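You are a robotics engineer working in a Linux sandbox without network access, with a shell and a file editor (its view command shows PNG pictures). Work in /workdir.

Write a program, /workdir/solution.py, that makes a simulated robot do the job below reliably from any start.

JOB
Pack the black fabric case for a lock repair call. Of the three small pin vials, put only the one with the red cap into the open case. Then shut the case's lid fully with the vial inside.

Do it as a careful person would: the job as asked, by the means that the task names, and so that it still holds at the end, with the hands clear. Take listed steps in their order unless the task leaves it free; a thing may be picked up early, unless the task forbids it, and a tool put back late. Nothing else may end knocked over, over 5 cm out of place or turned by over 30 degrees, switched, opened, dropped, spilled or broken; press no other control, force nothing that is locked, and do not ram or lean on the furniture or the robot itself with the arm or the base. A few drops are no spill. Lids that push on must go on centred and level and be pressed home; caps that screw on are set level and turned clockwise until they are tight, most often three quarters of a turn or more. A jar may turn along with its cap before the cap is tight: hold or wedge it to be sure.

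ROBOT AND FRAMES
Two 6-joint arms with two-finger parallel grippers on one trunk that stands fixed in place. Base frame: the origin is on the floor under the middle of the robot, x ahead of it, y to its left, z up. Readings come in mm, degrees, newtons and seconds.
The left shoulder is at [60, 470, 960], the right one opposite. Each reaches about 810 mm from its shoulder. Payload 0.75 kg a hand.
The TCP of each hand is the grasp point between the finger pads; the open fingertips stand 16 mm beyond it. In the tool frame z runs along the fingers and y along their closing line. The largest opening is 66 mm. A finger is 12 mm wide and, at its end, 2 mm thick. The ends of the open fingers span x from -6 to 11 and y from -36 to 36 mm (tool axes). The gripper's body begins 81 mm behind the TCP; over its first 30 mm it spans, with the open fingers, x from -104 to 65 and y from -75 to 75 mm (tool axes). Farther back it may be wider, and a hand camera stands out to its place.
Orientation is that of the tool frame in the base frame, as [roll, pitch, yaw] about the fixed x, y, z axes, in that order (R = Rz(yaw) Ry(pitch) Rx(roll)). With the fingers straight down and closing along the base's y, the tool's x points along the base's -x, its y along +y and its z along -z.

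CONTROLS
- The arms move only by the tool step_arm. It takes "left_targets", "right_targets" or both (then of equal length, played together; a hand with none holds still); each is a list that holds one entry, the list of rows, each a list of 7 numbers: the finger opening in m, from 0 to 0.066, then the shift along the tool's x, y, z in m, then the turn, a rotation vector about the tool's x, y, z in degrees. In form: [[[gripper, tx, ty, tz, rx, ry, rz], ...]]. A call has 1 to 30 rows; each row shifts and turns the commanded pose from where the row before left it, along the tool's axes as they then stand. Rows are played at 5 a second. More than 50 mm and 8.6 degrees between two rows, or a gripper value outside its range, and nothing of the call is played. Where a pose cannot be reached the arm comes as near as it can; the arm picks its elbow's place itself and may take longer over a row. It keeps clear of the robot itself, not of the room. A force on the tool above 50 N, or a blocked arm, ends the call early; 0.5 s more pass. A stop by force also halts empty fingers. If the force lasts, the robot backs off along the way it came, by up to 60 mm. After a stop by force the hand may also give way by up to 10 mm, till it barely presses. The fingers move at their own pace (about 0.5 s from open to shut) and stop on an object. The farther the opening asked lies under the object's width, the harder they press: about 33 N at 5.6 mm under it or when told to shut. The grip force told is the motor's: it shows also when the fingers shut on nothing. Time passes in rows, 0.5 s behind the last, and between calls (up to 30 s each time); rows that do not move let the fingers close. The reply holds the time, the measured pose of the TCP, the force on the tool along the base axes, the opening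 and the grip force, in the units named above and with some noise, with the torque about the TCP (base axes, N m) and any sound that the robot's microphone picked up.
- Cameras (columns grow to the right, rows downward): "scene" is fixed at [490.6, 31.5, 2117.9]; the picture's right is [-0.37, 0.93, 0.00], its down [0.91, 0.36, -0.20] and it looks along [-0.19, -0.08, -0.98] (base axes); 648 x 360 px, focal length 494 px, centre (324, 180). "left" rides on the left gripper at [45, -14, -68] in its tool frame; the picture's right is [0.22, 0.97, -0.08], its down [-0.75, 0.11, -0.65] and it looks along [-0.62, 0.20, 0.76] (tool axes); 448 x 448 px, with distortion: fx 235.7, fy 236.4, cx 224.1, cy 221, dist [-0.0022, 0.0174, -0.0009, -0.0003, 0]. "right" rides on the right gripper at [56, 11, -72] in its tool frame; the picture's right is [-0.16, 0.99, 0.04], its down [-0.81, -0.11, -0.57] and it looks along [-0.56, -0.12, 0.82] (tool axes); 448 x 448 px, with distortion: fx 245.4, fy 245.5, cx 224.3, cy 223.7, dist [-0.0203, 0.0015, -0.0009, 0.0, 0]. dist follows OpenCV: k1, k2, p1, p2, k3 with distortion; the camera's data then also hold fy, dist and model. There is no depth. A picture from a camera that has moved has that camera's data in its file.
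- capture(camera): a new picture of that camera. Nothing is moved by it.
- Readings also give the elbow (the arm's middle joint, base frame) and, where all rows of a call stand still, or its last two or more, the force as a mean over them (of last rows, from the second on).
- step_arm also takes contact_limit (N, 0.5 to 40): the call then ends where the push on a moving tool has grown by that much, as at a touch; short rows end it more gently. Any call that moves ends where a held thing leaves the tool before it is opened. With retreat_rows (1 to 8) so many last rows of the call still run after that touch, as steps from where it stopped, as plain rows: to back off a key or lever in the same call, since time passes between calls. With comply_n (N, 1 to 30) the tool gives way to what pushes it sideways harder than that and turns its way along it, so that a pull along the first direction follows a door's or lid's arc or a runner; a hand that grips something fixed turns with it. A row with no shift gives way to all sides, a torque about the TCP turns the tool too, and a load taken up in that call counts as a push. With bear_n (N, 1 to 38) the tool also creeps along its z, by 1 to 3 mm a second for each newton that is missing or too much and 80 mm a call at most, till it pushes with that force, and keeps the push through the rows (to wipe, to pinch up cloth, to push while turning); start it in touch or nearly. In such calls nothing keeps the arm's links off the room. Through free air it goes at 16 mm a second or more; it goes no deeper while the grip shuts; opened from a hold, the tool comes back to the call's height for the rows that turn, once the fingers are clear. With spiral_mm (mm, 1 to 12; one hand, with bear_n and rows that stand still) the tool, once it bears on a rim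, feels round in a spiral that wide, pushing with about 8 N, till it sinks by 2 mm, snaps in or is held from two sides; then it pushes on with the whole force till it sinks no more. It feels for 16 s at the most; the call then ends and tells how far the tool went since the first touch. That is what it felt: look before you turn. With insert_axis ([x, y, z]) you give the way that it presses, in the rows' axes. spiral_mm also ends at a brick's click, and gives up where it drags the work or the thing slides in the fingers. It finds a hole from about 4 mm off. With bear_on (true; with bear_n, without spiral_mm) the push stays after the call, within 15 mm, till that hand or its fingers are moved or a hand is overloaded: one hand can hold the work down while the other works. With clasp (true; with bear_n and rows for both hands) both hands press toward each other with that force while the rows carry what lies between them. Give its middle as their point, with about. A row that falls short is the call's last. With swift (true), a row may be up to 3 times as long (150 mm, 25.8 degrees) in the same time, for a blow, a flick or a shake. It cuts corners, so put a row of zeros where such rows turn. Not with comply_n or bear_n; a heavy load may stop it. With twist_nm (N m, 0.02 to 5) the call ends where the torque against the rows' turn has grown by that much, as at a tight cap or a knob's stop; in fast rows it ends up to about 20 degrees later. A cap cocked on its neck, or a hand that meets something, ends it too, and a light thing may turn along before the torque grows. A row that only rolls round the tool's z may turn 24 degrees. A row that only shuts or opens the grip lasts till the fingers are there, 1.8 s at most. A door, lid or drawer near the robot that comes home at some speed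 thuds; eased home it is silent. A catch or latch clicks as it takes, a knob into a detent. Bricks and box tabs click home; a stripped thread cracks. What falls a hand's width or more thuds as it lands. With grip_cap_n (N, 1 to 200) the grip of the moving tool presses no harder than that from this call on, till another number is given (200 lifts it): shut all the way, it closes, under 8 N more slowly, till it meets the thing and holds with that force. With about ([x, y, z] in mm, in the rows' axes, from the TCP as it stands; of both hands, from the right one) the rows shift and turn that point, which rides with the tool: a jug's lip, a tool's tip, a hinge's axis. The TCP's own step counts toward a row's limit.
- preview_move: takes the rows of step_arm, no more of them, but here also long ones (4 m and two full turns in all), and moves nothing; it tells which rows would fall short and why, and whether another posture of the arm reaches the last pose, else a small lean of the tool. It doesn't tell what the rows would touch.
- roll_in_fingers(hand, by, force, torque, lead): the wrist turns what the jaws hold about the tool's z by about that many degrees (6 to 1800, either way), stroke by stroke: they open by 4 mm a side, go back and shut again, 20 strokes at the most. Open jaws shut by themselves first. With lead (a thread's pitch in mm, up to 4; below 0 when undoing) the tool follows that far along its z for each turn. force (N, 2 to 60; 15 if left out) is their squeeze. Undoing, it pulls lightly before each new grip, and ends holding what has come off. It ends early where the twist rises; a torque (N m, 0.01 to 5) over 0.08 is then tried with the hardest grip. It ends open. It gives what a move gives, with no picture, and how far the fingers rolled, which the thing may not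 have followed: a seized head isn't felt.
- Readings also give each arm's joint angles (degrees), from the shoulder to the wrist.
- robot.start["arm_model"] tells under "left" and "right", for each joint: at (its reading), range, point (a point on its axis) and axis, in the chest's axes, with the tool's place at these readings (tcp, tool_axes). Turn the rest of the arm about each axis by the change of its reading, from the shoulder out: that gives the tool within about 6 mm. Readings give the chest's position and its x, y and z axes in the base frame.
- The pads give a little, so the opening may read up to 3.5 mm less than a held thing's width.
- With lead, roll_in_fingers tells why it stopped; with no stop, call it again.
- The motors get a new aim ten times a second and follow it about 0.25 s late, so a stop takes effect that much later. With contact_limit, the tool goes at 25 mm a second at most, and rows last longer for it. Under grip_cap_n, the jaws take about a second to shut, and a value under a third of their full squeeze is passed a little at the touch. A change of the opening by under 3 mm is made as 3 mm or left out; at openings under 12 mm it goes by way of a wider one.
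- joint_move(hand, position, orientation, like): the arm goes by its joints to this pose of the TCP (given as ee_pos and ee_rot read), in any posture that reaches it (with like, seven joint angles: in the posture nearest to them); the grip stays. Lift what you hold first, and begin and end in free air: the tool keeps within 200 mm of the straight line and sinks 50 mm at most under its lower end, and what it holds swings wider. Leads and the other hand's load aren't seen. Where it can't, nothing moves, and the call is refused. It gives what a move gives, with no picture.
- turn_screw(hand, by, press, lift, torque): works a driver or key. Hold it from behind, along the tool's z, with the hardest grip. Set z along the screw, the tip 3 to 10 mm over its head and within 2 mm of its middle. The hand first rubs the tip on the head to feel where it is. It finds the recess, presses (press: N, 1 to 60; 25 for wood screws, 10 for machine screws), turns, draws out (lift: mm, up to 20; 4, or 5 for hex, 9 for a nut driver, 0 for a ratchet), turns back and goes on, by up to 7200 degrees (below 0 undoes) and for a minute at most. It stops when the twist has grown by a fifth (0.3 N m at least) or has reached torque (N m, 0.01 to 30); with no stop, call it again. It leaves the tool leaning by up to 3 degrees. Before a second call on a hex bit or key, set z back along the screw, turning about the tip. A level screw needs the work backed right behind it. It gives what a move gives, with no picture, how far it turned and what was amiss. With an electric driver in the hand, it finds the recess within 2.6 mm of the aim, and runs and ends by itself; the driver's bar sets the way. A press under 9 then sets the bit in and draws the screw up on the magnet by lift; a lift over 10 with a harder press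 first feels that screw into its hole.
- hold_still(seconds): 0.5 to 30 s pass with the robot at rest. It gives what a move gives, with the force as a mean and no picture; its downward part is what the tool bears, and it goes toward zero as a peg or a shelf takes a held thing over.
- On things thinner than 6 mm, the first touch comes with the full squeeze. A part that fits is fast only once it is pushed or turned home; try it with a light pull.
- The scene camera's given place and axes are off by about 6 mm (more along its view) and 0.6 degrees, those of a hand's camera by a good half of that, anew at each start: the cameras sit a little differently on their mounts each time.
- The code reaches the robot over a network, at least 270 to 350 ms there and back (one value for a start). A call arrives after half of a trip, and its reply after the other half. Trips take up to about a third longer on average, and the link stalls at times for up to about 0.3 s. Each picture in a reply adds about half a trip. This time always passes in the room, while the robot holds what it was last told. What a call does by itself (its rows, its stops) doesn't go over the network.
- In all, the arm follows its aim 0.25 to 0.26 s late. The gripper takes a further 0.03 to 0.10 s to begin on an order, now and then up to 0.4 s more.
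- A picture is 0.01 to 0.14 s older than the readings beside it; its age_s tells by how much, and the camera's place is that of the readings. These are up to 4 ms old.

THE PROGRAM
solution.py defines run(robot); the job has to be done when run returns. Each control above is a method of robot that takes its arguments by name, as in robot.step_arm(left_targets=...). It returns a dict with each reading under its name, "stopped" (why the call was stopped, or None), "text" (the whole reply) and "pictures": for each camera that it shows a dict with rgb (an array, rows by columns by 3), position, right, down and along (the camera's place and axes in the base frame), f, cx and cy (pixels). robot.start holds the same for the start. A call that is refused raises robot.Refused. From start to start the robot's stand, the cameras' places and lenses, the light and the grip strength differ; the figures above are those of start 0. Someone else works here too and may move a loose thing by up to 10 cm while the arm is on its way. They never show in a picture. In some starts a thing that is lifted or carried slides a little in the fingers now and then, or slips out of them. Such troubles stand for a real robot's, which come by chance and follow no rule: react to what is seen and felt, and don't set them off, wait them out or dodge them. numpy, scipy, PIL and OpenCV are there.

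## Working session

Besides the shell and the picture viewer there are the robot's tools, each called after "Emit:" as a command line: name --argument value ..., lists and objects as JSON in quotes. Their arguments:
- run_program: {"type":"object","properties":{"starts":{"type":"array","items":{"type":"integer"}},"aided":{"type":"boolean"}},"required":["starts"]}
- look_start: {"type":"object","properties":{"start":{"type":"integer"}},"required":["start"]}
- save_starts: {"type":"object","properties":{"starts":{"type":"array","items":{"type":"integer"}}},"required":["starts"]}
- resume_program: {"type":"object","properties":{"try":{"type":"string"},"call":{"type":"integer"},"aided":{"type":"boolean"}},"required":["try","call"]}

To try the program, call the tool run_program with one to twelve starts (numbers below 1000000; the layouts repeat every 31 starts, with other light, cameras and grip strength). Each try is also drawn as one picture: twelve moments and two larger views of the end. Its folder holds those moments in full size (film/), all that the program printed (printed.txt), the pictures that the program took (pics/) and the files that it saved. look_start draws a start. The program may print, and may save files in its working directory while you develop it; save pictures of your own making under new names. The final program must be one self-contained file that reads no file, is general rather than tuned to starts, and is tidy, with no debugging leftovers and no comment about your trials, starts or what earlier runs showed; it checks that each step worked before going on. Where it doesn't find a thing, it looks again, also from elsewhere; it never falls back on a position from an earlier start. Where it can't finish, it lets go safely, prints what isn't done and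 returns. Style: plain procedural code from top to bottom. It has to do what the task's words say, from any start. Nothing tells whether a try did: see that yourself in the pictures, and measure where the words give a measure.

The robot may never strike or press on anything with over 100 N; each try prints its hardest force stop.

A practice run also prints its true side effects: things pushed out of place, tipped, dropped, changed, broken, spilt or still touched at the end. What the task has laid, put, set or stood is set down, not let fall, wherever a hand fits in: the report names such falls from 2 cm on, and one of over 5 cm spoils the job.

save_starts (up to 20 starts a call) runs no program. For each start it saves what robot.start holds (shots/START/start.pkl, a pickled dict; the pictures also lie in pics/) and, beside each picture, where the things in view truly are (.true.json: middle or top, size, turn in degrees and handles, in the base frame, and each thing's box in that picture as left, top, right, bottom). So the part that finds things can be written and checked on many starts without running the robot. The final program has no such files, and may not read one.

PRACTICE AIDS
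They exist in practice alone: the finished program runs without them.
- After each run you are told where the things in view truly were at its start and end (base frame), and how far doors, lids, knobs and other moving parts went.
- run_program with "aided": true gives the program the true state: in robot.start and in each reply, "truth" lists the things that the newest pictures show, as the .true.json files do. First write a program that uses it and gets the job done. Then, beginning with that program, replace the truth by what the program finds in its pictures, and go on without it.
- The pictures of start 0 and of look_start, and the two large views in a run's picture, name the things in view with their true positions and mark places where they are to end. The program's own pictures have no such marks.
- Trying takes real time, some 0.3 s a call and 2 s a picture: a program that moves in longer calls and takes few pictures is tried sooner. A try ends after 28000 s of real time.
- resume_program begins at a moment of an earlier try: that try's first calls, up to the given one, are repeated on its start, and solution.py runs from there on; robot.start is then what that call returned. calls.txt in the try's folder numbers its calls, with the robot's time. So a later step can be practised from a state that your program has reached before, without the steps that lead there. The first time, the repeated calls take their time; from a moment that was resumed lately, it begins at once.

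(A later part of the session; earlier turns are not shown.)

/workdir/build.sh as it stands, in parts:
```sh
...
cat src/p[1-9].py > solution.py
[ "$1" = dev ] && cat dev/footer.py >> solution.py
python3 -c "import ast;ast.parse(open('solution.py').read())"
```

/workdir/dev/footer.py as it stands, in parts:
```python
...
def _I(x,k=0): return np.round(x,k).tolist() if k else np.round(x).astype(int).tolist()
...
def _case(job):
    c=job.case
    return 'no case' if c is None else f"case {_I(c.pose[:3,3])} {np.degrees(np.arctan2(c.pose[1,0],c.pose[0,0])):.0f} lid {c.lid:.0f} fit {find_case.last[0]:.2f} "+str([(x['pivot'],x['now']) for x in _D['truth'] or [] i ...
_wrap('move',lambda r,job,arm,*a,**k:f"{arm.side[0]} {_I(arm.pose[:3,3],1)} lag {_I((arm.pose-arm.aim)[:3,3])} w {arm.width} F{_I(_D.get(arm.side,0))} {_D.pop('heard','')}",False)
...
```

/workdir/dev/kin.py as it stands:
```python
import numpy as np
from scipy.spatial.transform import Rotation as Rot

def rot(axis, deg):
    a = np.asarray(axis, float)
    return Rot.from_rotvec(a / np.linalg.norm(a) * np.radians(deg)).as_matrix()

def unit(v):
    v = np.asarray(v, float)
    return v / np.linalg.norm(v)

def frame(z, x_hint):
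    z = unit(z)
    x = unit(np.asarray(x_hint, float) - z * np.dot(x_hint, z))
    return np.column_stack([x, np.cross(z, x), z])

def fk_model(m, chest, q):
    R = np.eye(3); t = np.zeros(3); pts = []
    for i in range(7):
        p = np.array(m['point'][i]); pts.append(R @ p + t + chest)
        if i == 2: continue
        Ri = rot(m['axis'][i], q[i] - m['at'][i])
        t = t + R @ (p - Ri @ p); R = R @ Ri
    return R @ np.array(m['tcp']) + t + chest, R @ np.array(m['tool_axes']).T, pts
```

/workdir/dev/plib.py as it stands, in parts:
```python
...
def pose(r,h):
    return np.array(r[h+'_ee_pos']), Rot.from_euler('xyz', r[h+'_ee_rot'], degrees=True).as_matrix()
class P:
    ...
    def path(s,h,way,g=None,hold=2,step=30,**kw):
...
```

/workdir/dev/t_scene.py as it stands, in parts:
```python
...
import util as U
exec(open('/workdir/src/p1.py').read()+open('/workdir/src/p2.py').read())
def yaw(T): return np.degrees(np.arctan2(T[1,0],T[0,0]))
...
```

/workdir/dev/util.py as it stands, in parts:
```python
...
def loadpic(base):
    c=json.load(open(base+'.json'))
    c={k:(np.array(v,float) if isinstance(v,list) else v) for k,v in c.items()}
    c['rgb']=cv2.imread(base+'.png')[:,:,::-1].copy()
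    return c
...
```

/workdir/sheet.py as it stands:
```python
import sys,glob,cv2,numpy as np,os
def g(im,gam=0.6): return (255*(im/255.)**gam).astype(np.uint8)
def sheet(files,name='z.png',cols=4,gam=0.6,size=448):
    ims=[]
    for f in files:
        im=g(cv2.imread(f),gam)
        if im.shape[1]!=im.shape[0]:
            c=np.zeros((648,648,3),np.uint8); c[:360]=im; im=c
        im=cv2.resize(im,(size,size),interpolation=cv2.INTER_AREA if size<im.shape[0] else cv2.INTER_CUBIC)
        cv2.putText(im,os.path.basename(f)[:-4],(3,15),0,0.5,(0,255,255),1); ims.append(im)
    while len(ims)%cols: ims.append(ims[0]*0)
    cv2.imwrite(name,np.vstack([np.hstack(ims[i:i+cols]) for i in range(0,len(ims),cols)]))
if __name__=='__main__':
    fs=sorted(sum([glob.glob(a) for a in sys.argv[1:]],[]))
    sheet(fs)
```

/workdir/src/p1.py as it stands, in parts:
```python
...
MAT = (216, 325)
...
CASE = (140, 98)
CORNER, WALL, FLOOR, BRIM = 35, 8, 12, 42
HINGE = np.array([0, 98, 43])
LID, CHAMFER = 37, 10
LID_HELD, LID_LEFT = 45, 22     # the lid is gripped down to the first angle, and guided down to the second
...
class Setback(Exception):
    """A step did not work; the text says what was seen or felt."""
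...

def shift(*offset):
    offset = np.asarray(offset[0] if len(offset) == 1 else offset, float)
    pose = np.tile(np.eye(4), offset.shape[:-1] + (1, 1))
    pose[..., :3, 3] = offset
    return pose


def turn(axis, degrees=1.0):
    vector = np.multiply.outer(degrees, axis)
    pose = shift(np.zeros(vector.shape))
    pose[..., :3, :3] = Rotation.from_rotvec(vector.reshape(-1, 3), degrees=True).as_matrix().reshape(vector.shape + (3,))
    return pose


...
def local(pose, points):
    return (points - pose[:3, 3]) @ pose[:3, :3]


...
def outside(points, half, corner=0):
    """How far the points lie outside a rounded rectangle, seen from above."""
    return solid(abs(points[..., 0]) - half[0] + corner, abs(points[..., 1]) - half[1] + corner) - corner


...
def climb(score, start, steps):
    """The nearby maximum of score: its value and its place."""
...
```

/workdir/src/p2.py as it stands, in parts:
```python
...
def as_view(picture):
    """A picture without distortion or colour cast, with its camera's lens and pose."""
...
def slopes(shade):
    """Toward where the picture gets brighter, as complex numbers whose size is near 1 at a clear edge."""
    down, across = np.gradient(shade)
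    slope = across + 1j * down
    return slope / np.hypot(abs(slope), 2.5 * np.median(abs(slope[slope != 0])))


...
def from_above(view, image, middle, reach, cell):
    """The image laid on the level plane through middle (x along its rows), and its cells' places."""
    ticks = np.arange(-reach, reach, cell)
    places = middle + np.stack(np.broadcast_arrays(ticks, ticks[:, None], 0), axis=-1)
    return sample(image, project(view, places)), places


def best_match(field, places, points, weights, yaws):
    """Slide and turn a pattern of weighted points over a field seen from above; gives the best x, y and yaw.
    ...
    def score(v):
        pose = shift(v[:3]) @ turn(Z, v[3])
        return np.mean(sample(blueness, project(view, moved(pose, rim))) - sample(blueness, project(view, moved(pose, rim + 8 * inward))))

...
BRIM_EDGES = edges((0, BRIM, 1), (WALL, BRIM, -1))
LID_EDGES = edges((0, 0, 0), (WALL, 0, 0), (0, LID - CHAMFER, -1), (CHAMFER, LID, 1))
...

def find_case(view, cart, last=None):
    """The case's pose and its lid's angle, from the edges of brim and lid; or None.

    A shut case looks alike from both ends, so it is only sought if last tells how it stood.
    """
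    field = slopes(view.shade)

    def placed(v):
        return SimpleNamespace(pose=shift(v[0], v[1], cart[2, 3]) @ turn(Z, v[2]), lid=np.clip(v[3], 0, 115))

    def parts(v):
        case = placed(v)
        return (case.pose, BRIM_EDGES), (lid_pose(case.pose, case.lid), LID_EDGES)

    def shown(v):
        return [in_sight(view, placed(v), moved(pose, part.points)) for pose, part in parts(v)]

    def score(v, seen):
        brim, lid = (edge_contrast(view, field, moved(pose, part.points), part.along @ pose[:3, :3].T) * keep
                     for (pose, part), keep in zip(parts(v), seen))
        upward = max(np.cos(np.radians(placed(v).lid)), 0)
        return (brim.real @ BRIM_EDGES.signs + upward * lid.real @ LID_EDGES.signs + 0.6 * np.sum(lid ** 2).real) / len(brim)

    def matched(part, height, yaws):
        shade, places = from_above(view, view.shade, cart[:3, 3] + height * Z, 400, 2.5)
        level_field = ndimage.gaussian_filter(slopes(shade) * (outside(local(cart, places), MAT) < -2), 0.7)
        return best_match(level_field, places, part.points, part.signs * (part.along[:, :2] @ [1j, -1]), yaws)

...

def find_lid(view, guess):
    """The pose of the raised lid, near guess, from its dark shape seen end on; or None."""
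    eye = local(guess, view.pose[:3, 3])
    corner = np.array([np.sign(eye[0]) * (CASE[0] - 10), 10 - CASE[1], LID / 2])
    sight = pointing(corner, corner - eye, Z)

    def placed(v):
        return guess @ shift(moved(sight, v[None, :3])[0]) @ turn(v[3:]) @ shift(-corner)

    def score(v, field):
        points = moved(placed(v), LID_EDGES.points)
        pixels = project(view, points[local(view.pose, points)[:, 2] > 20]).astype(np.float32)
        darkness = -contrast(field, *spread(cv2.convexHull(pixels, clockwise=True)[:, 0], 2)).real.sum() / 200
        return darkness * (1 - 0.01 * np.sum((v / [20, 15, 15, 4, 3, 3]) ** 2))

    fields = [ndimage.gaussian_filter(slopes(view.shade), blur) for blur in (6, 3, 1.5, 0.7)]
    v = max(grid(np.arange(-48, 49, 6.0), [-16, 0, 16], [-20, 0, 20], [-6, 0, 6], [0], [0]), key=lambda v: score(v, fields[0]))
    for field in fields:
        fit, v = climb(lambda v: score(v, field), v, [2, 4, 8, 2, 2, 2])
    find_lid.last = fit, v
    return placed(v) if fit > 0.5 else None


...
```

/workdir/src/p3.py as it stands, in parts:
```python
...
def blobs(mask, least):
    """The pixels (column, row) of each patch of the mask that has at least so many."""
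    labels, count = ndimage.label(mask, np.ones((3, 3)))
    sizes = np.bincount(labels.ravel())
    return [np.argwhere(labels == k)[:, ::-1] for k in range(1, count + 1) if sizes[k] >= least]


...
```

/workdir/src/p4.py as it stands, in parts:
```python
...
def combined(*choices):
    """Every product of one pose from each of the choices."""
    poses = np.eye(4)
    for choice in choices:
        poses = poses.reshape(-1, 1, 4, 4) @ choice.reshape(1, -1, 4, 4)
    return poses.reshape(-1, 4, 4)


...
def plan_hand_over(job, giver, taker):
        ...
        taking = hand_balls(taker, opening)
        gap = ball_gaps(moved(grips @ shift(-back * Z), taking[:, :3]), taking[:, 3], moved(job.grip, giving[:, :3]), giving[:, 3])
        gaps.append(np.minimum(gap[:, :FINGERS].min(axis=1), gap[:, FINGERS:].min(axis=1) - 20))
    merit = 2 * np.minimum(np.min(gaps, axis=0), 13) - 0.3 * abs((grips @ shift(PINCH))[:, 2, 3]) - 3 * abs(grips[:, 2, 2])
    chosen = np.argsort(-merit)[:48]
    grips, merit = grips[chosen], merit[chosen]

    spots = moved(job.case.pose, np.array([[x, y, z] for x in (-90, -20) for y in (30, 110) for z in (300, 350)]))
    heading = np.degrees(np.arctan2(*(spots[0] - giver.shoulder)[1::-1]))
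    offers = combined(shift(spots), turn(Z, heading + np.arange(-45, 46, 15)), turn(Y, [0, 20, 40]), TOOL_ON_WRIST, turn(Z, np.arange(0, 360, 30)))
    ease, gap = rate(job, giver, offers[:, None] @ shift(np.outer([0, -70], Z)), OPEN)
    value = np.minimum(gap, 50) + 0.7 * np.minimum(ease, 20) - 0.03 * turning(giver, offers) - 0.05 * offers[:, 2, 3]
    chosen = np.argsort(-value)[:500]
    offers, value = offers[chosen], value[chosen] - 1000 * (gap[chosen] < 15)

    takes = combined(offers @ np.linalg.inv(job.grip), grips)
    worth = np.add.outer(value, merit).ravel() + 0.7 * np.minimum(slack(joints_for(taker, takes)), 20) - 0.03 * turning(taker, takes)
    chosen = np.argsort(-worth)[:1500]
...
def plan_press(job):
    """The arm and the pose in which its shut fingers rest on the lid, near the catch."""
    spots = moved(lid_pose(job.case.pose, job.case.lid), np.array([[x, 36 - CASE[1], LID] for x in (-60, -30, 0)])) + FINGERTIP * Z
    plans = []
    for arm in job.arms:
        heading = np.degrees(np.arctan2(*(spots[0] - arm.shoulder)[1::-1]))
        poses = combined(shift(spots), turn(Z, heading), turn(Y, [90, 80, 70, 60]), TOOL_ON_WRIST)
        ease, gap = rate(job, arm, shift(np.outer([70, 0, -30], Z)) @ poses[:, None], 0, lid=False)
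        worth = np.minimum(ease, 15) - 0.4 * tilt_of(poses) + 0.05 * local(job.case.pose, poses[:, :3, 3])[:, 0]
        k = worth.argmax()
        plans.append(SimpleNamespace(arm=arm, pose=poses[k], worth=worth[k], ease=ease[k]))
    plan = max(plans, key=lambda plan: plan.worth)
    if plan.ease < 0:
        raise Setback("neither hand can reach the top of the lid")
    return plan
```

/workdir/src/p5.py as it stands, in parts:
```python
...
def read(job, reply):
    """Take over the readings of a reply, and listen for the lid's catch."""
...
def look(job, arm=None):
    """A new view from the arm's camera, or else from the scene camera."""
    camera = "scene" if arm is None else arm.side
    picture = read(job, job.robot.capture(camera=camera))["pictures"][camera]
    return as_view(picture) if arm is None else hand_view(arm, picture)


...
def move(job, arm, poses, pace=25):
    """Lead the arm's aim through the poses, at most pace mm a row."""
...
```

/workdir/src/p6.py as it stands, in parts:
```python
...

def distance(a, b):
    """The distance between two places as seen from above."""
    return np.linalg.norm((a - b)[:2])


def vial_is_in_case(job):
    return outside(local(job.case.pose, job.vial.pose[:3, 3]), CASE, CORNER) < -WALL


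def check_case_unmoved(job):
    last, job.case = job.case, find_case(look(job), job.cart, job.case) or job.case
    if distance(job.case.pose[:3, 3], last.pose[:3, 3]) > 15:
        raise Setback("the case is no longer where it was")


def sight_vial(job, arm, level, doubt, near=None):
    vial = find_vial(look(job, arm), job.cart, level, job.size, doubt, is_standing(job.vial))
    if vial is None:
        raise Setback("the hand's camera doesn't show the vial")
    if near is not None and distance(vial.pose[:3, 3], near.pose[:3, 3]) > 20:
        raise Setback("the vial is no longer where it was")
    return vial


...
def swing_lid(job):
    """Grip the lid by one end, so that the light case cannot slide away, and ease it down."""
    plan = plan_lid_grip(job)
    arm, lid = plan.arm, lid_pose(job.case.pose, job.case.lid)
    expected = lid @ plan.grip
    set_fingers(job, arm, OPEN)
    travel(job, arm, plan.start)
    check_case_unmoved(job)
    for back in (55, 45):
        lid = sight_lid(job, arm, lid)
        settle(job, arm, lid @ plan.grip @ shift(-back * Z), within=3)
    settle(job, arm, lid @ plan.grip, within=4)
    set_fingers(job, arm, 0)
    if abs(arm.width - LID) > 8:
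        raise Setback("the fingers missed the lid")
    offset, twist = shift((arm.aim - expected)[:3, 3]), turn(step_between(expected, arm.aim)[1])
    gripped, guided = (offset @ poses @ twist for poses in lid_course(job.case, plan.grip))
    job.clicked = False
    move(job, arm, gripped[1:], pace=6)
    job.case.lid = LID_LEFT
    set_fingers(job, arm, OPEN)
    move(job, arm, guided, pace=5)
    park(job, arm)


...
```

```bash
cd /workdir; python3 - <<'E'
def sub(f,a,b,n=1):
    s=open(f).read(); assert a in s,(f,a); open(f,'w').write(s.replace(a,b,n))
def between(f,a,b,new):
    s=open(f).read(); i=s.index(a); j=s.index(b,i) if b else len(s); open(f,'w').write(s[:i]+new+s[j:])
between('src/p2.py','def find_case','    field = slopes(view.shade)','''def find_case(view, cart, last=None):
    """The case's pose and its lid's angle, from the edges of brim and lid; or None.

    last is the case as it was known before. Only a lid that has been lowered since is sought near shut.
    """
''')
between('src/p2.py','    def matched(part','def find_lid','''    def matched(part, height):
        shade, places = from_above(view, view.shade, cart[:3, 3] + height * Z, 400, 2.5)
        wanted = outside(local(cart, places), MAT) < -2
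        if last is not None:
            wanted &= outside(local(last.pose, places), CASE) < 130
        level_field = ndimage.gaussian_filter(slopes(shade) * wanted, 0.7)
        return best_match(level_field, places, part.points, part.signs * (part.along[:, :2] @ [1j, -1]), yaws)

    yaws = np.arange(-90, 90, 1.5) if last is None else heading(last.pose[:3, 0]) + np.arange(-36, 37, 1.5)
    x, y, yaw = matched(BRIM_EDGES, BRIM)
    guesses = [(x, y, yaw + half_turn, lid) for half_turn in ((0, 180) if last is None else (0,)) for lid in range(40, 116, 3)]
    guesses = sorted(guesses, key=lambda v: -score(v, shown(v)))[:4]
    if last is not None:
        guesses.append((*last.pose[:2, 3], heading(last.pose[:3, 0]), last.lid))
    if last is not None and last.lid < LID_HELD:
        x, y, yaw = matched(LID_EDGES, HINGE[2] + LID - CHAMFER / 2)
        guesses += [(x, y, yaw, lid) for lid in (2, 12, 25)] + [(*guesses[4][:3], lid) for lid in (35, 45, 60)]
    fits = [climb(lambda v, seen=shown(guess): score(v, seen), guess, [2, 2, 1, 2]) for guess in guesses]
    fit, v = max(fits, key=lambda found: found[0])
    find_case.last = fit, [round(f[0], 2) for f in fits]
    return placed(v) if fit > 0.45 else None


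''')
sub('src/p1.py','def shift(','''def heading(v):
    return np.degrees(np.arctan2(v[1], v[0]))


def distance(a, b):
    """The distance between two places as seen from above."""
    return np.linalg.norm((a - b)[:2])


def shift(''')
between('src/p6.py','def distance','def vial_is_in_case','')
sub('src/p4.py','''    heading = np.degrees(np.arctan2(*(spots[0] - giver.shoulder)[1::-1]))
    offers = combined(shift(spots), turn(Z, heading + np.arange(-45, 46, 15)),''','''    yaws = heading(spots[0] - giver.shoulder) + np.arange(-45, 46, 15)
    offers = combined(shift(spots), turn(Z, yaws),''')
sub('src/p4.py','''        heading = np.degrees(np.arctan2(*(spots[0] - arm.shoulder)[1::-1]))
        poses = combined(shift(spots), turn(Z, heading),''','''        poses = combined(shift(spots), turn(Z, heading(spots[0] - arm.shoulder)),''')
between('src/p6.py','def check_case_unmoved','def sight_vial','''def check_case_unmoved(job):
    case = find_case(look(job), job.cart, job.case)
    if case is not None and distance(case.pose[:3, 3], job.case.pose[:3, 3]) > 15:
        job.case.pose = case.pose
        raise Setback("the case is no longer where it was")


''')
sub('src/p6.py','''    move(job, arm, gripped[1:], pace=6)
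    job.case.lid = LID_LEFT
''','''    job.case.lid = LID_LEFT
    move(job, arm, gripped[1:], pace=6)
''')
sub('dev/footer.py',"fit {find_case.last[0]:.2f} ","fit {_I(find_case.last[1],2)} ")
E
./build.sh dev; cat > dev/show.sh <<'E'
#!/bin/bash
# short view of a dbg file
grep -v "Trace\|File\|\^\^" /workdir/runs/$1/dbg.txt | grep -v "  move \| > park" | sed 's/  */ /g; s/, /,/g' | cut -c1-${2:-190}
E
chmod +x dev/show.sh
```

```text
(no output)
```

Emit:
run_program --starts '[3,18,20,14]' --aided true

```text
start 3: the program ran to its end; ended at 331 s after 121 calls; force stops 0; side effects: none; picture: runs/011_start3/film.png
truly, at the start (base frame, mm): pin vial middle [418.0, 169.0, 977.0], turned 3.0 degrees; programmer case top [482.0, -98.0, 970.0], turned 3.0 degrees; programmer case lid middle [474.0, 58.0, 1084.0], turned to 110.0 degrees (shut 0.0, open 110.0); pin vial middle [473.0, 262.0, 977.0], turned 3.0 degrees; pin vial middle [538.0, 176.0, 977.0], turned 3.0 degrees
truly, at the end (base frame, mm): pin vial middle [403.0, 242.0, 977.0], turned -12.0 degrees; programmer case top [482.0, -98.0, 970.0], turned 3.0 degrees; programmer case lid middle [474.0, 58.0, 1084.0], turned to 110.0 degrees (shut 0.0, open 110.0); pin vial middle [473.0, 262.0, 977.0], turned 3.0 degrees; pin vial middle [538.0, 176.0, 977.0], turned 3.0 degrees
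truly, parts that move: programmer case lid turns from 0 (shut) to 110 (open) degrees: 110 at the start, 110 to 110 on the way, 110 at the end; top tool cabinet drawer slides from 0 (shut) to 375 (open) mm: 0 at the start, 0 to 0 on the way, 0 at the end; second tool cabinet drawer slides from 0 (shut) to 375 (open) mm: 0 at the start, 0 to 0 on the way, 0 at the end; third tool cabinet drawer slides from 0 (shut) to 375 (open) mm: 0 at the start, 0 to 0 on the way, 0 at the end; fourth tool cabinet drawer slides from 0 (shut) to 375 (open) mm: 0 at the start, 0 to 0 on the way, 0 at the end
Setback: the other hand's camera doesn't show the red cap.
Setback: the other hand's camera doesn't show the red cap.
Setback: the other hand's camera doesn't show the red cap.
Setback: the other hand's camera doesn't show the red cap.
Setback: the other hand's camera doesn't show the red cap.
Setback: the other hand's camera doesn't show the red cap.
Setback: the other hand's camera doesn't show the red cap.
Setback: the other hand's camera doesn't show the red cap.
Not done: the red-capped vial is not in the case, and the lid is still open.

start 18: the program ran to its end; ended at 120 s after 55 calls; force stops 0; side effects: none; picture: runs/011_start18/film.png
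truly, at the start (base frame, mm): pin vial middle [567.0, -438.0, 969.0], turned -42.0 degrees; programmer case top [409.0, -689.0, 970.0], turned -42.0 degrees; programmer case lid middle [513.0, -573.0, 1084.0], turned to 110.0 degrees (shut 0.0, open 110.0); programmer case middle [409.0, -689.0, 979.0], turned -42.0 degrees; top tool cabinet drawer middle [455.0, -595.0, 871.0], slid to 0.0 (shut 0.0, open 375.0); pin vial middle [656.0, -518.0, 969.0], turned -42.0 degrees; pin vial middle [671.0, -411.0, 969.0], turned -42.0 degrees; second tool cabinet drawer middle [455.0, -595.0, 777.0], slid to 0.0 (shut 0.0, open 375.0)
truly, at the end (base frame, mm): programmer case lid middle [403.0, -688.0, 1026.0], turned to -0.0 degrees (shut 0.0, open 110.0); programmer case middle [403.0, -688.0, 979.0], turned -45.0 degrees; top tool cabinet drawer middle [455.0, -595.0, 871.0], slid to 0.0 (shut 0.0, open 375.0); pin vial middle [656.0, -518.0, 969.0], turned -42.0 degrees; pin vial middle [671.0, -411.0, 969.0], turned -42.0 degrees; second tool cabinet drawer middle [455.0, -595.0, 777.0], slid to 0.0 (shut 0.0, open 375.0)
truly, parts that move: programmer case lid turns from 0 (shut) to 110 (open) degrees: 110 at the start, -0 to 110 on the way, -0 at the end; top tool cabinet drawer slides from 0 (shut) to 375 (open) mm: 0 at the start, 0 to 0 on the way, 0 at the end; second tool cabinet drawer slides from 0 (shut) to 375 (open) mm: 0 at the start, 0 to 0 on the way, 0 at the end; third tool cabinet drawer slides from 0 (shut) to 375 (open) mm: 0 at the start, 0 to 0 on the way, 0 at the end
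Done: the red-capped vial is in the case, and the lid has clicked shut.

start 20: the program ran to its end; ended at 298 s after 153 calls; force stops 0; side effects: none; picture: runs/011_start20/film.png
truly, at the start (base frame, mm): pin vial middle [634.0, 207.0, 976.0], turned -38.0 degrees; programmer case top [493.0, -53.0, 978.0], turned -38.0 degrees; programmer case lid middle [589.0, 69.0, 1092.0], turned to 110.0 degrees (shut 0.0, open 110.0)
truly, at the end (base frame, mm): pin vial middle [634.0, 207.0, 976.0], turned -38.0 degrees; programmer case top [492.0, -55.0, 978.0], turned -37.0 degrees; programmer case lid middle [586.0, 69.0, 1092.0], turned to 110.0 degrees (shut 0.0, open 110.0)
truly, parts that move: programmer case lid turns from 0 (shut) to 110 (open) degrees: 110 at the start, 110 to 110 on the way, 110 at the end; top tool cabinet drawer slides from 0 (shut) to 375 (open) mm: 0 at the start, 0 to 0 on the way, 0 at the end; second tool cabinet drawer slides from 0 (shut) to 375 (open) mm: 0 at the start, 0 to 0 on the way, 0 at the end; third tool cabinet drawer slides from 0 (shut) to 375 (open) mm: 0 at the start, 0 to 0 on the way, 0 at the end
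Setback: the hand's camera doesn't show the vial.
Setback: the hand's camera doesn't show the vial.
Setback: the hand's camera doesn't show the vial.
Setback: the hand's camera doesn't show the vial.
Setback: the hand's camera doesn't show the vial.
Setback: the left arm fell short of its aim.
Setback: the hand's camera doesn't show the vial.
Setback: the hand's camera doesn't show the vial.
Not done: the red-capped vial is not in the case, and the lid is still open.

start 14: the program ran to its end; ended at 172 s after 76 calls; force stops 0; side effects: none; picture: runs/011_start14/film.png
truly, at the start (base frame, mm): pin vial middle [524.0, 191.0, 965.0], turned -5.0 degrees; programmer case top [550.0, -104.0, 965.0], turned -5.0 degrees; programmer case lid middle [562.0, 40.0, 1086.0], turned to 102.7 degrees (shut 0.0, open 110.0); pin vial middle [592.0, 276.0, 965.0], turned -5.0 degrees
truly, at the end (base frame, mm): programmer case lid middle [547.0, -107.0, 1021.0], turned to -0.0 degrees (shut 0.0, open 110.0); pin vial middle [592.0, 276.0, 965.0], turned -5.0 degrees
truly, parts that move: programmer case lid turns from 0 (shut) to 110 (open) degrees: 102.7 at the start, -0 to 105.2 on the way, -0 at the end; top tool cabinet drawer slides from 0 (shut) to 375 (open) mm: 0 at the start, 0 to 0 on the way, 0 at the end; second tool cabinet drawer slides from 0 (shut) to 375 (open) mm: 0 at the start, 0 to 0 on the way, 0 at the end; third tool cabinet drawer slides from 0 (shut) to 375 (open) mm: 0 at the start, 0 to 0 on the way, 0 at the end; fourth tool cabinet drawer slides from 0 (shut) to 375 (open) mm: 0 at the start, 0 to 0 on the way, 0 at the end
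Setback: the right arm fell short of its aim.
Done: the red-capped vial is in the case, and the lid has clicked shut.
```

```bash
cd /workdir; dev/show.sh 011_start3 | head -22; echo; dev/show.sh 011_start20 | head -22;  echo; dev/show.sh 011_start14 | grep -B6 -A6 SETBACK; python3 - <<'E'
from sheet import *
a=[f for f in sorted(glob.glob('runs/011_start3/pics/*_[lr]*.png')) if '000_' not in f][:5]
b=[f for f in sorted(glob.glob('runs/011_start20/pics/*_[lr]*.png')) if '000_' not in f][:4]
sheet(a+['runs/011_start20/pics/000_scene.png']+b,cols=5,size=360)
E
```

```text
 0 0.0 > pack_vial
 2 0.0 locate_case case [485,-91,956] 3 lid 110 fit [1.13,1.13,0.98,0.97] [([477.0,0.0,1000.0],110.0)]
 4 0.0 locate_vials vial [422,175,981] [-0.02,0.03,1.0] true [418.0,169.0,977.0] [24.0,38.0] tilt 0 others [[476,273,971],[542,184,971]]
 4 0.0 > pick
 4 0.0 plan_pick {'arm': 'left','grip': [4,4,16],'pose': [425,179,997],'start': [435,213,1070],'gap': 34.7,'worth': 58.3,'ease': 21.9}
 8 12.7 sight_vial [420,172,982] in tool [24.2,-22.2,92.4] axis [0.17,0.01,-0.99] size 23.5 41.2 misfit 2.5 cam [1.8,-2.1,-2.9] true [418.0,169.0,977.0] [24.0,38.0] tilt 0
 12 19.8 settle err [-1.0,0.6,-0.2]
 13 19.8 sight_vial [418,171,980] in tool [4.4,-2.1,56.1] axis [0.19,-0.02,-0.98] size 23.3 41.1 misfit 3.4 cam [2.1,-2.4,-4.0] true [418.0,169.0,977.0] [24.0,38.0] tilt 0
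 17 26.6 settle err [-0.4,0.0,3.5]
 21 37.9 bear_down l 3N [423.5,173.9,973.9] tilt 10 low 951 w 65.9 F[7,-4,15] 
 22 37.9 sight_vial [418,170,977] in tool [6.9,1.3,-1.8] axis [0.18,-0.03,-0.98] size 22.8 39.8 misfit 4.8 cam [2.2,-2.5,-4.3] true [418.0,169.0,977.0] [24.0,38.0] tilt 0
 24 42.0 settle err [0.4,-0.3,2.2]
 25 42.0 sight_vial [418,171,977] in tool [2.1,0.6,19.6] axis [0.19,-0.01,-0.98] size 23.0 40.6 misfit 4.1 cam [2.1,-2.5,-4.3] true [418.0,169.0,977.0] [24.0,38.0] tilt 0
 27 47.5 plan_set_down None
 27 47.5 > hand_over
 27 47.5 plan_hand_over {'offer': [389,14,1256],'grip': [5,-5,-7],'merit': 17.7,'gap': 87.4,'ease': 27.5}
 33 66.1 SETBACK the other hand's camera doesn't show the red cap
 33 66.1 > draw_back right
 36 76.6 > draw_back left
 36 76.6 > pack_vial
 37 76.6 locate_case case [485,-91,956] 3 lid 97 fit [0.92,0.91,0.91,0.84,0.91] [([477.0,0.0,1000.0],110.0)]
 37 76.6 plan_set_down None

 0 0.0 > pack_vial
 2 0.0 locate_case case [490,-65,977] -38 lid 111 fit [1.1,1.1,0.94,1.1] [([554.0,24.0,1009.0],110.0)]
 4 0.0 locate_vials vial [631,193,991] [0.61,0.79,0.01] true [634.0,207.0,976.0] [22.0,44.0] tilt 90 others [[733,225,992],[726,121,992]]
 4 0.0 > pick
 4 0.0 plan_pick {'arm': 'left','grip': [7,1,0],'pose': [632,193,998],'start': [602,241,1063],'gap': 33.3,'worth': 62.0,'ease': 13.8}
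 8 12.6 sight_vial [630,211,973] in tool [4.9,-7.9,95.9] axis [0.25,0.96,-0.13] size 20.4 42.7 misfit 8.0 cam [-2.9,6.9,7.9] true [634.0,207.0,976.0] [22.0,44.0] tilt 90
 14 22.7 settle err [0.1,-0.5,4.9]
 15 22.7 sight_vial [633,217,967] in tool [9.3,7.2,54.0] axis [0.03,1.0,0.01] size 20.5 42.5 misfit 12.4 cam [-3.0,6.9,8.0] true [634.0,207.0,976.0] [22.0,44.0] tilt 90
 17 26.7 settle err [-0.0,0.6,-0.5]
 19 32.3 bear_down l 3N [637.0,215.4,983.1] tilt 32 low 948 w 65.8 F[12,-5,18] 
 20 32.3 SETBACK the hand's camera doesn't show the vial
 20 32.3 > draw_back left
 24 45.2 > draw_back right
 24 45.2 > pack_vial
 25 45.2 locate_case case [490,-65,977] -39 lid 111 fit [1.1,1.09,0.94,1.1,1.09] [([554.0,24.0,1009.0],110.0)]
 27 45.2 locate_vials vial [631,194,990] [0.58,0.82,0.02] true [634.0,207.0,976.0] [22.0,44.0] tilt 90 others [[733,225,992],[726,121,992]]
 27 45.2 > pick
 27 45.2 plan_pick {'arm': 'left','grip': [7,1,0],'pose': [632,193,998],'start': [601,240,1063],'gap': 33.5,'worth': 62.6,'ease': 14.2}
 31 56.8 sight_vial [630,214,973] in tool [2.1,-5.6,86.8] axis [0.18,0.98,-0.0] size 20.4 42.8 misfit 7.9 cam [-2.9,6.9,7.9] true [634.0,207.0,976.0] [22.0,44.0] tilt 90
 35 64.0 settle err [-0.3,-1.0,1.9]
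 36 64.0 sight_vial [633,217,968] in tool [6.4,5.4,50.4] axis [0.08,1.0,0.01] size 20.3 43.0 misfit 10.9 cam [-2.9,6.9,8.0] true [634.0,207.0,976.0] [22.0,44.0] tilt 90
 38 68.0 settle err [2.0,-1.1,0.6]

 30 58.5 settle err [0.5,1.0,0.5]
 35 77.9 plan_set_down {'pose': [511,-140,977],'gap': 40.4,'ease': 3.9}
 35 77.9 > set_down
 38 86.4 check_case_unmoved case [555,-106,944] -5 lid 103 fit [1.13,0.95,1.13,1.13,1.13] [([558.0,-6.0,996.0],102.7)]
 40 90.7 settle err [0.2,0.7,0.6]
 43 99.3 bear_down r 3N [512.3,-138.5,981.9] tilt 24 low 927 w 18.6 F[17,18,10] 
 47 107.0 SETBACK the right arm fell short of its aim
 47 107.0 > draw_back left
 47 107.0 > draw_back right
 50 117.2 > pack_vial
 51 117.2 locate_case case [553,-108,944] -5 lid 104 fit [1.22,1.22,1.06,1.0,1.22] [([557.0,-8.0,996.0],103.6)]
 53 117.2 locate_vials vial [502,-113,960] [0.6,-0.8,0.03] true [498.0,-111.0,977.0] [25.0,44.0] tilt 90 others [[598,273,959],[650,181,959]]
 53 117.2 > shut_lid
```

View /workdir/z.png

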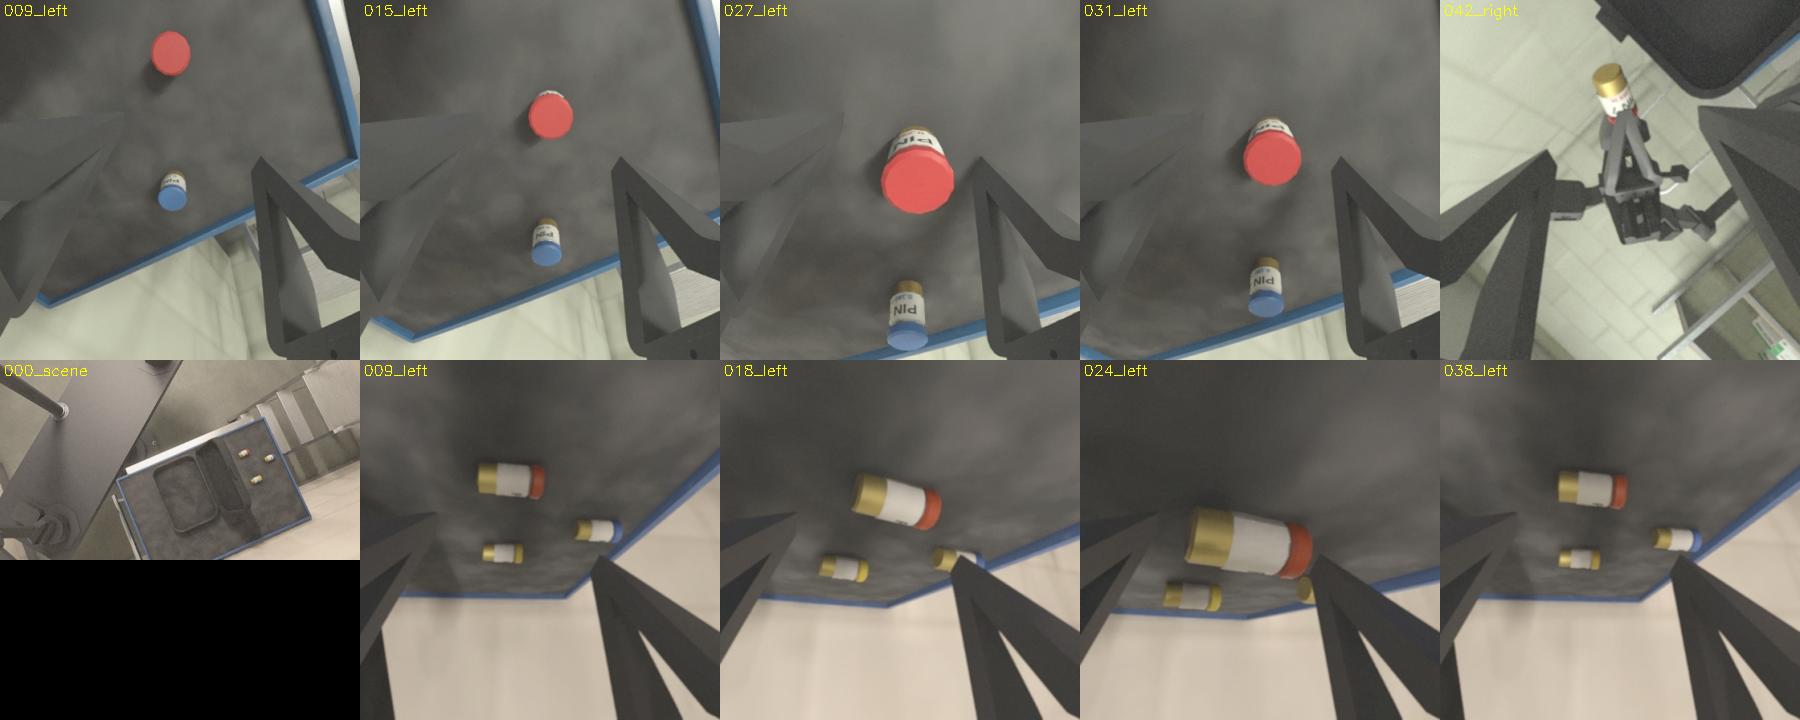

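```bash
cd /workdir; cat > dev/t_col.py <<'E'
import sys,glob,time; sys.path.insert(0,'/workdir/dev')
import util as U
exec(''.join(open(f'/workdir/src/p{i}.py').read() for i in (1,2,3)))
for f in sys.argv[1:]:
    v=as_view(U.loadpic(f[:-4])); r,g,b=np.moveaxis(v.rgb,2,0); raw=U.loadpic(f[:-4])['rgb'].astype(float)
    sat=(r-np.minimum(g,b))/(r+10); hue=(g-b)/np.maximum(r-b,1)
    out=[]
    for name,m in (('R',(hue<0.45)),('Y',(hue>=0.45)&(hue<1.1))):
        for p in sorted(blobs(m&(sat>0.3)&(r>30),40),key=lambda p:-len(p))[:2]:
            i=p[:,1],p[:,0]; out.append(f"{name}{len(p)}@{p.mean(0).round().astype(int).tolist()} h{np.percentile(hue[i],[10,50,90]).round(2).tolist()} s{np.median(sat[i]):.2f} r{np.median(r[i]):.0f}")
    print(f[5:16],f[-13:-4],np.median((raw+1)/(raw.mean(2,keepdims=True)+1),axis=(0,1)).round(2),' | '.join(out[:3]))
E
python3 dev/t_col.py runs/011_start20/pics/0{09,18,24}_left.png runs/011_start3/pics/0{27_left,42_right}.png $(ls runs/011_start14/pics/*_[lr]*.png | sed -n '3,10p') runs/007_start0/pics/03[49]*.png | sed 's/000000[0-9]*//g; s/99999[0-9]*//g'
```

```text
011_start20 /009_left [1.08 1.01 0.91] R681@[220, 151] h[0.15, 0.18, 0.21] s0.59 r61 | Y825@[157, 147] h[0.74, 0.77, 0.79] s0.50 r85 | Y452@[278, 212] h[0.73, 0.77, 0.79] s0.48 r81
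011_start20 /018_left [1.08 1.01 0.91] R1054@[262, 187] h[0.15, 0.17, 0.19] s0.68 r98 | Y1657@[187, 169] h[0.73, 0.77, 0.79] s0.50 r103 | Y740@[280, 247] h[0.73, 0.76, 0.79] s0.47 r77
011_start20 /024_left [1.08 1.01 0.91] R1877@[271, 239] h[0.15, 0.17, 0.2] s0.65 r75 | Y3288@[162, 222] h[0.73, 0.76, 0.78] s0.50 r77 | Y577@[282, 287] h[0.71, 0.74, 0.77] s0.44 r51
011_start3/ /027_left [1.04 1.03 0.93] R6327@[246, 224] h[-0.01, -0.0, 0.01] s0.71 r197 | Y425@[236, 359] h[0.6, 0.67, 0.71] s0.46 r62 | Y142@[243, 160] h[0.68, 0.7, 0.72] s0.39 r77
011_start3/ 042_right [1.03 1.07 0.9 ] R72@[213, 149] h[-0.17, -0.07, -0.03] s0.46 r116 | R56@[242, 138] h[-0.13, -0.06, 0.03] s0.43 r65 | Y1381@[210, 98] h[0.61, 0.65, 0.75] s0.50 r107
011_start14 /009_left [0.98 1.05 0.97] R815@[233, 174] h[-0.18, -0.15, -0.12] s0.64 r107 | Y1005@[172, 154] h[0.6, 0.63, 0.7] s0.48 r115 | Y534@[279, 263] h[0.58, 0.62, 0.63] s0.49 r85
011_start14 /011_left [0.98 1.05 0.97] R1204@[281, 189] h[-0.17, -0.16, -0.12] s0.67 r130 | Y1556@[208, 166] h[0.59, 0.63, 0.71] s0.49 r126 | Y739@[319, 289] h[0.56, 0.62, 0.63] s0.48 r89
011_start14 /018_left [0.98 1.05 0.97] R2293@[305, 241] h[-0.18, -0.16, -0.11] s0.68 r125 | Y3095@[201, 211] h[0.6, 0.64, 0.71] s0.50 r120 | Y841@[330, 345] h[0.56, 0.6, 0.63] s0.38 r34
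011_start14 029_right [0.98 1.03 1.  ] R572@[278, 133] h[-0.29, -0.24, -0.12] s0.49 r52 | Y1592@[279, 71] h[0.52, 0.57, 0.61] s0.42 r71
011_start14 031_right [0.99 1.03 0.99] R554@[236, 182] h[-0.3, -0.22, -0.13] s0.51 r56 | Y1777@[227, 123] h[0.52, 0.57, 0.64] s0.41 r78
011_start14 034_right [0.99 1.03 0.99] R658@[245, 218] h[-0.31, -0.23, -0.13] s0.49 r51 | Y2510@[237, 154] h[0.51, 0.57, 0.66] s0.40 r71
011_start14 036_right [0.99 1.03 0.99] R640@[246, 253] h[-0.32, -0.23, -0.14] s0.48 r48 | Y3160@[237, 185] h[0.51, 0.57, 0.67] s0.40 r75
011_start14 /074_left [1.01 1.06 0.93] Y1123@[162, 405] h[0.77, 0.79, 0.81] s0.45 r85 | Y130@[444, 41] h[0.58, 0.62, 0.64] s0.42 r72
007_start0/ 034_right [1.04 1.06 0.9 ] R424@[237, 212] h[-0.14, -0.1, 0.03] s0.56 r58 | R299@[12, 146] h[0.27, 0.3, 0.32] s0.62 r157 | Y1169@[229, 161] h[0.61, 0.65, 0.66] s0.50 r95
007_start0/ 039_right [1.04 1.06 0.9 ] R623@[234, 273] h[-0.15, -0.1, -0.01] s0.53 r50 | R258@[7, 152] h[0.26, 0.3, 0.32] s0.63 r153 | Y2463@[221, 207] h[0.6, 0.65, 0.68] s0.51 r81
```

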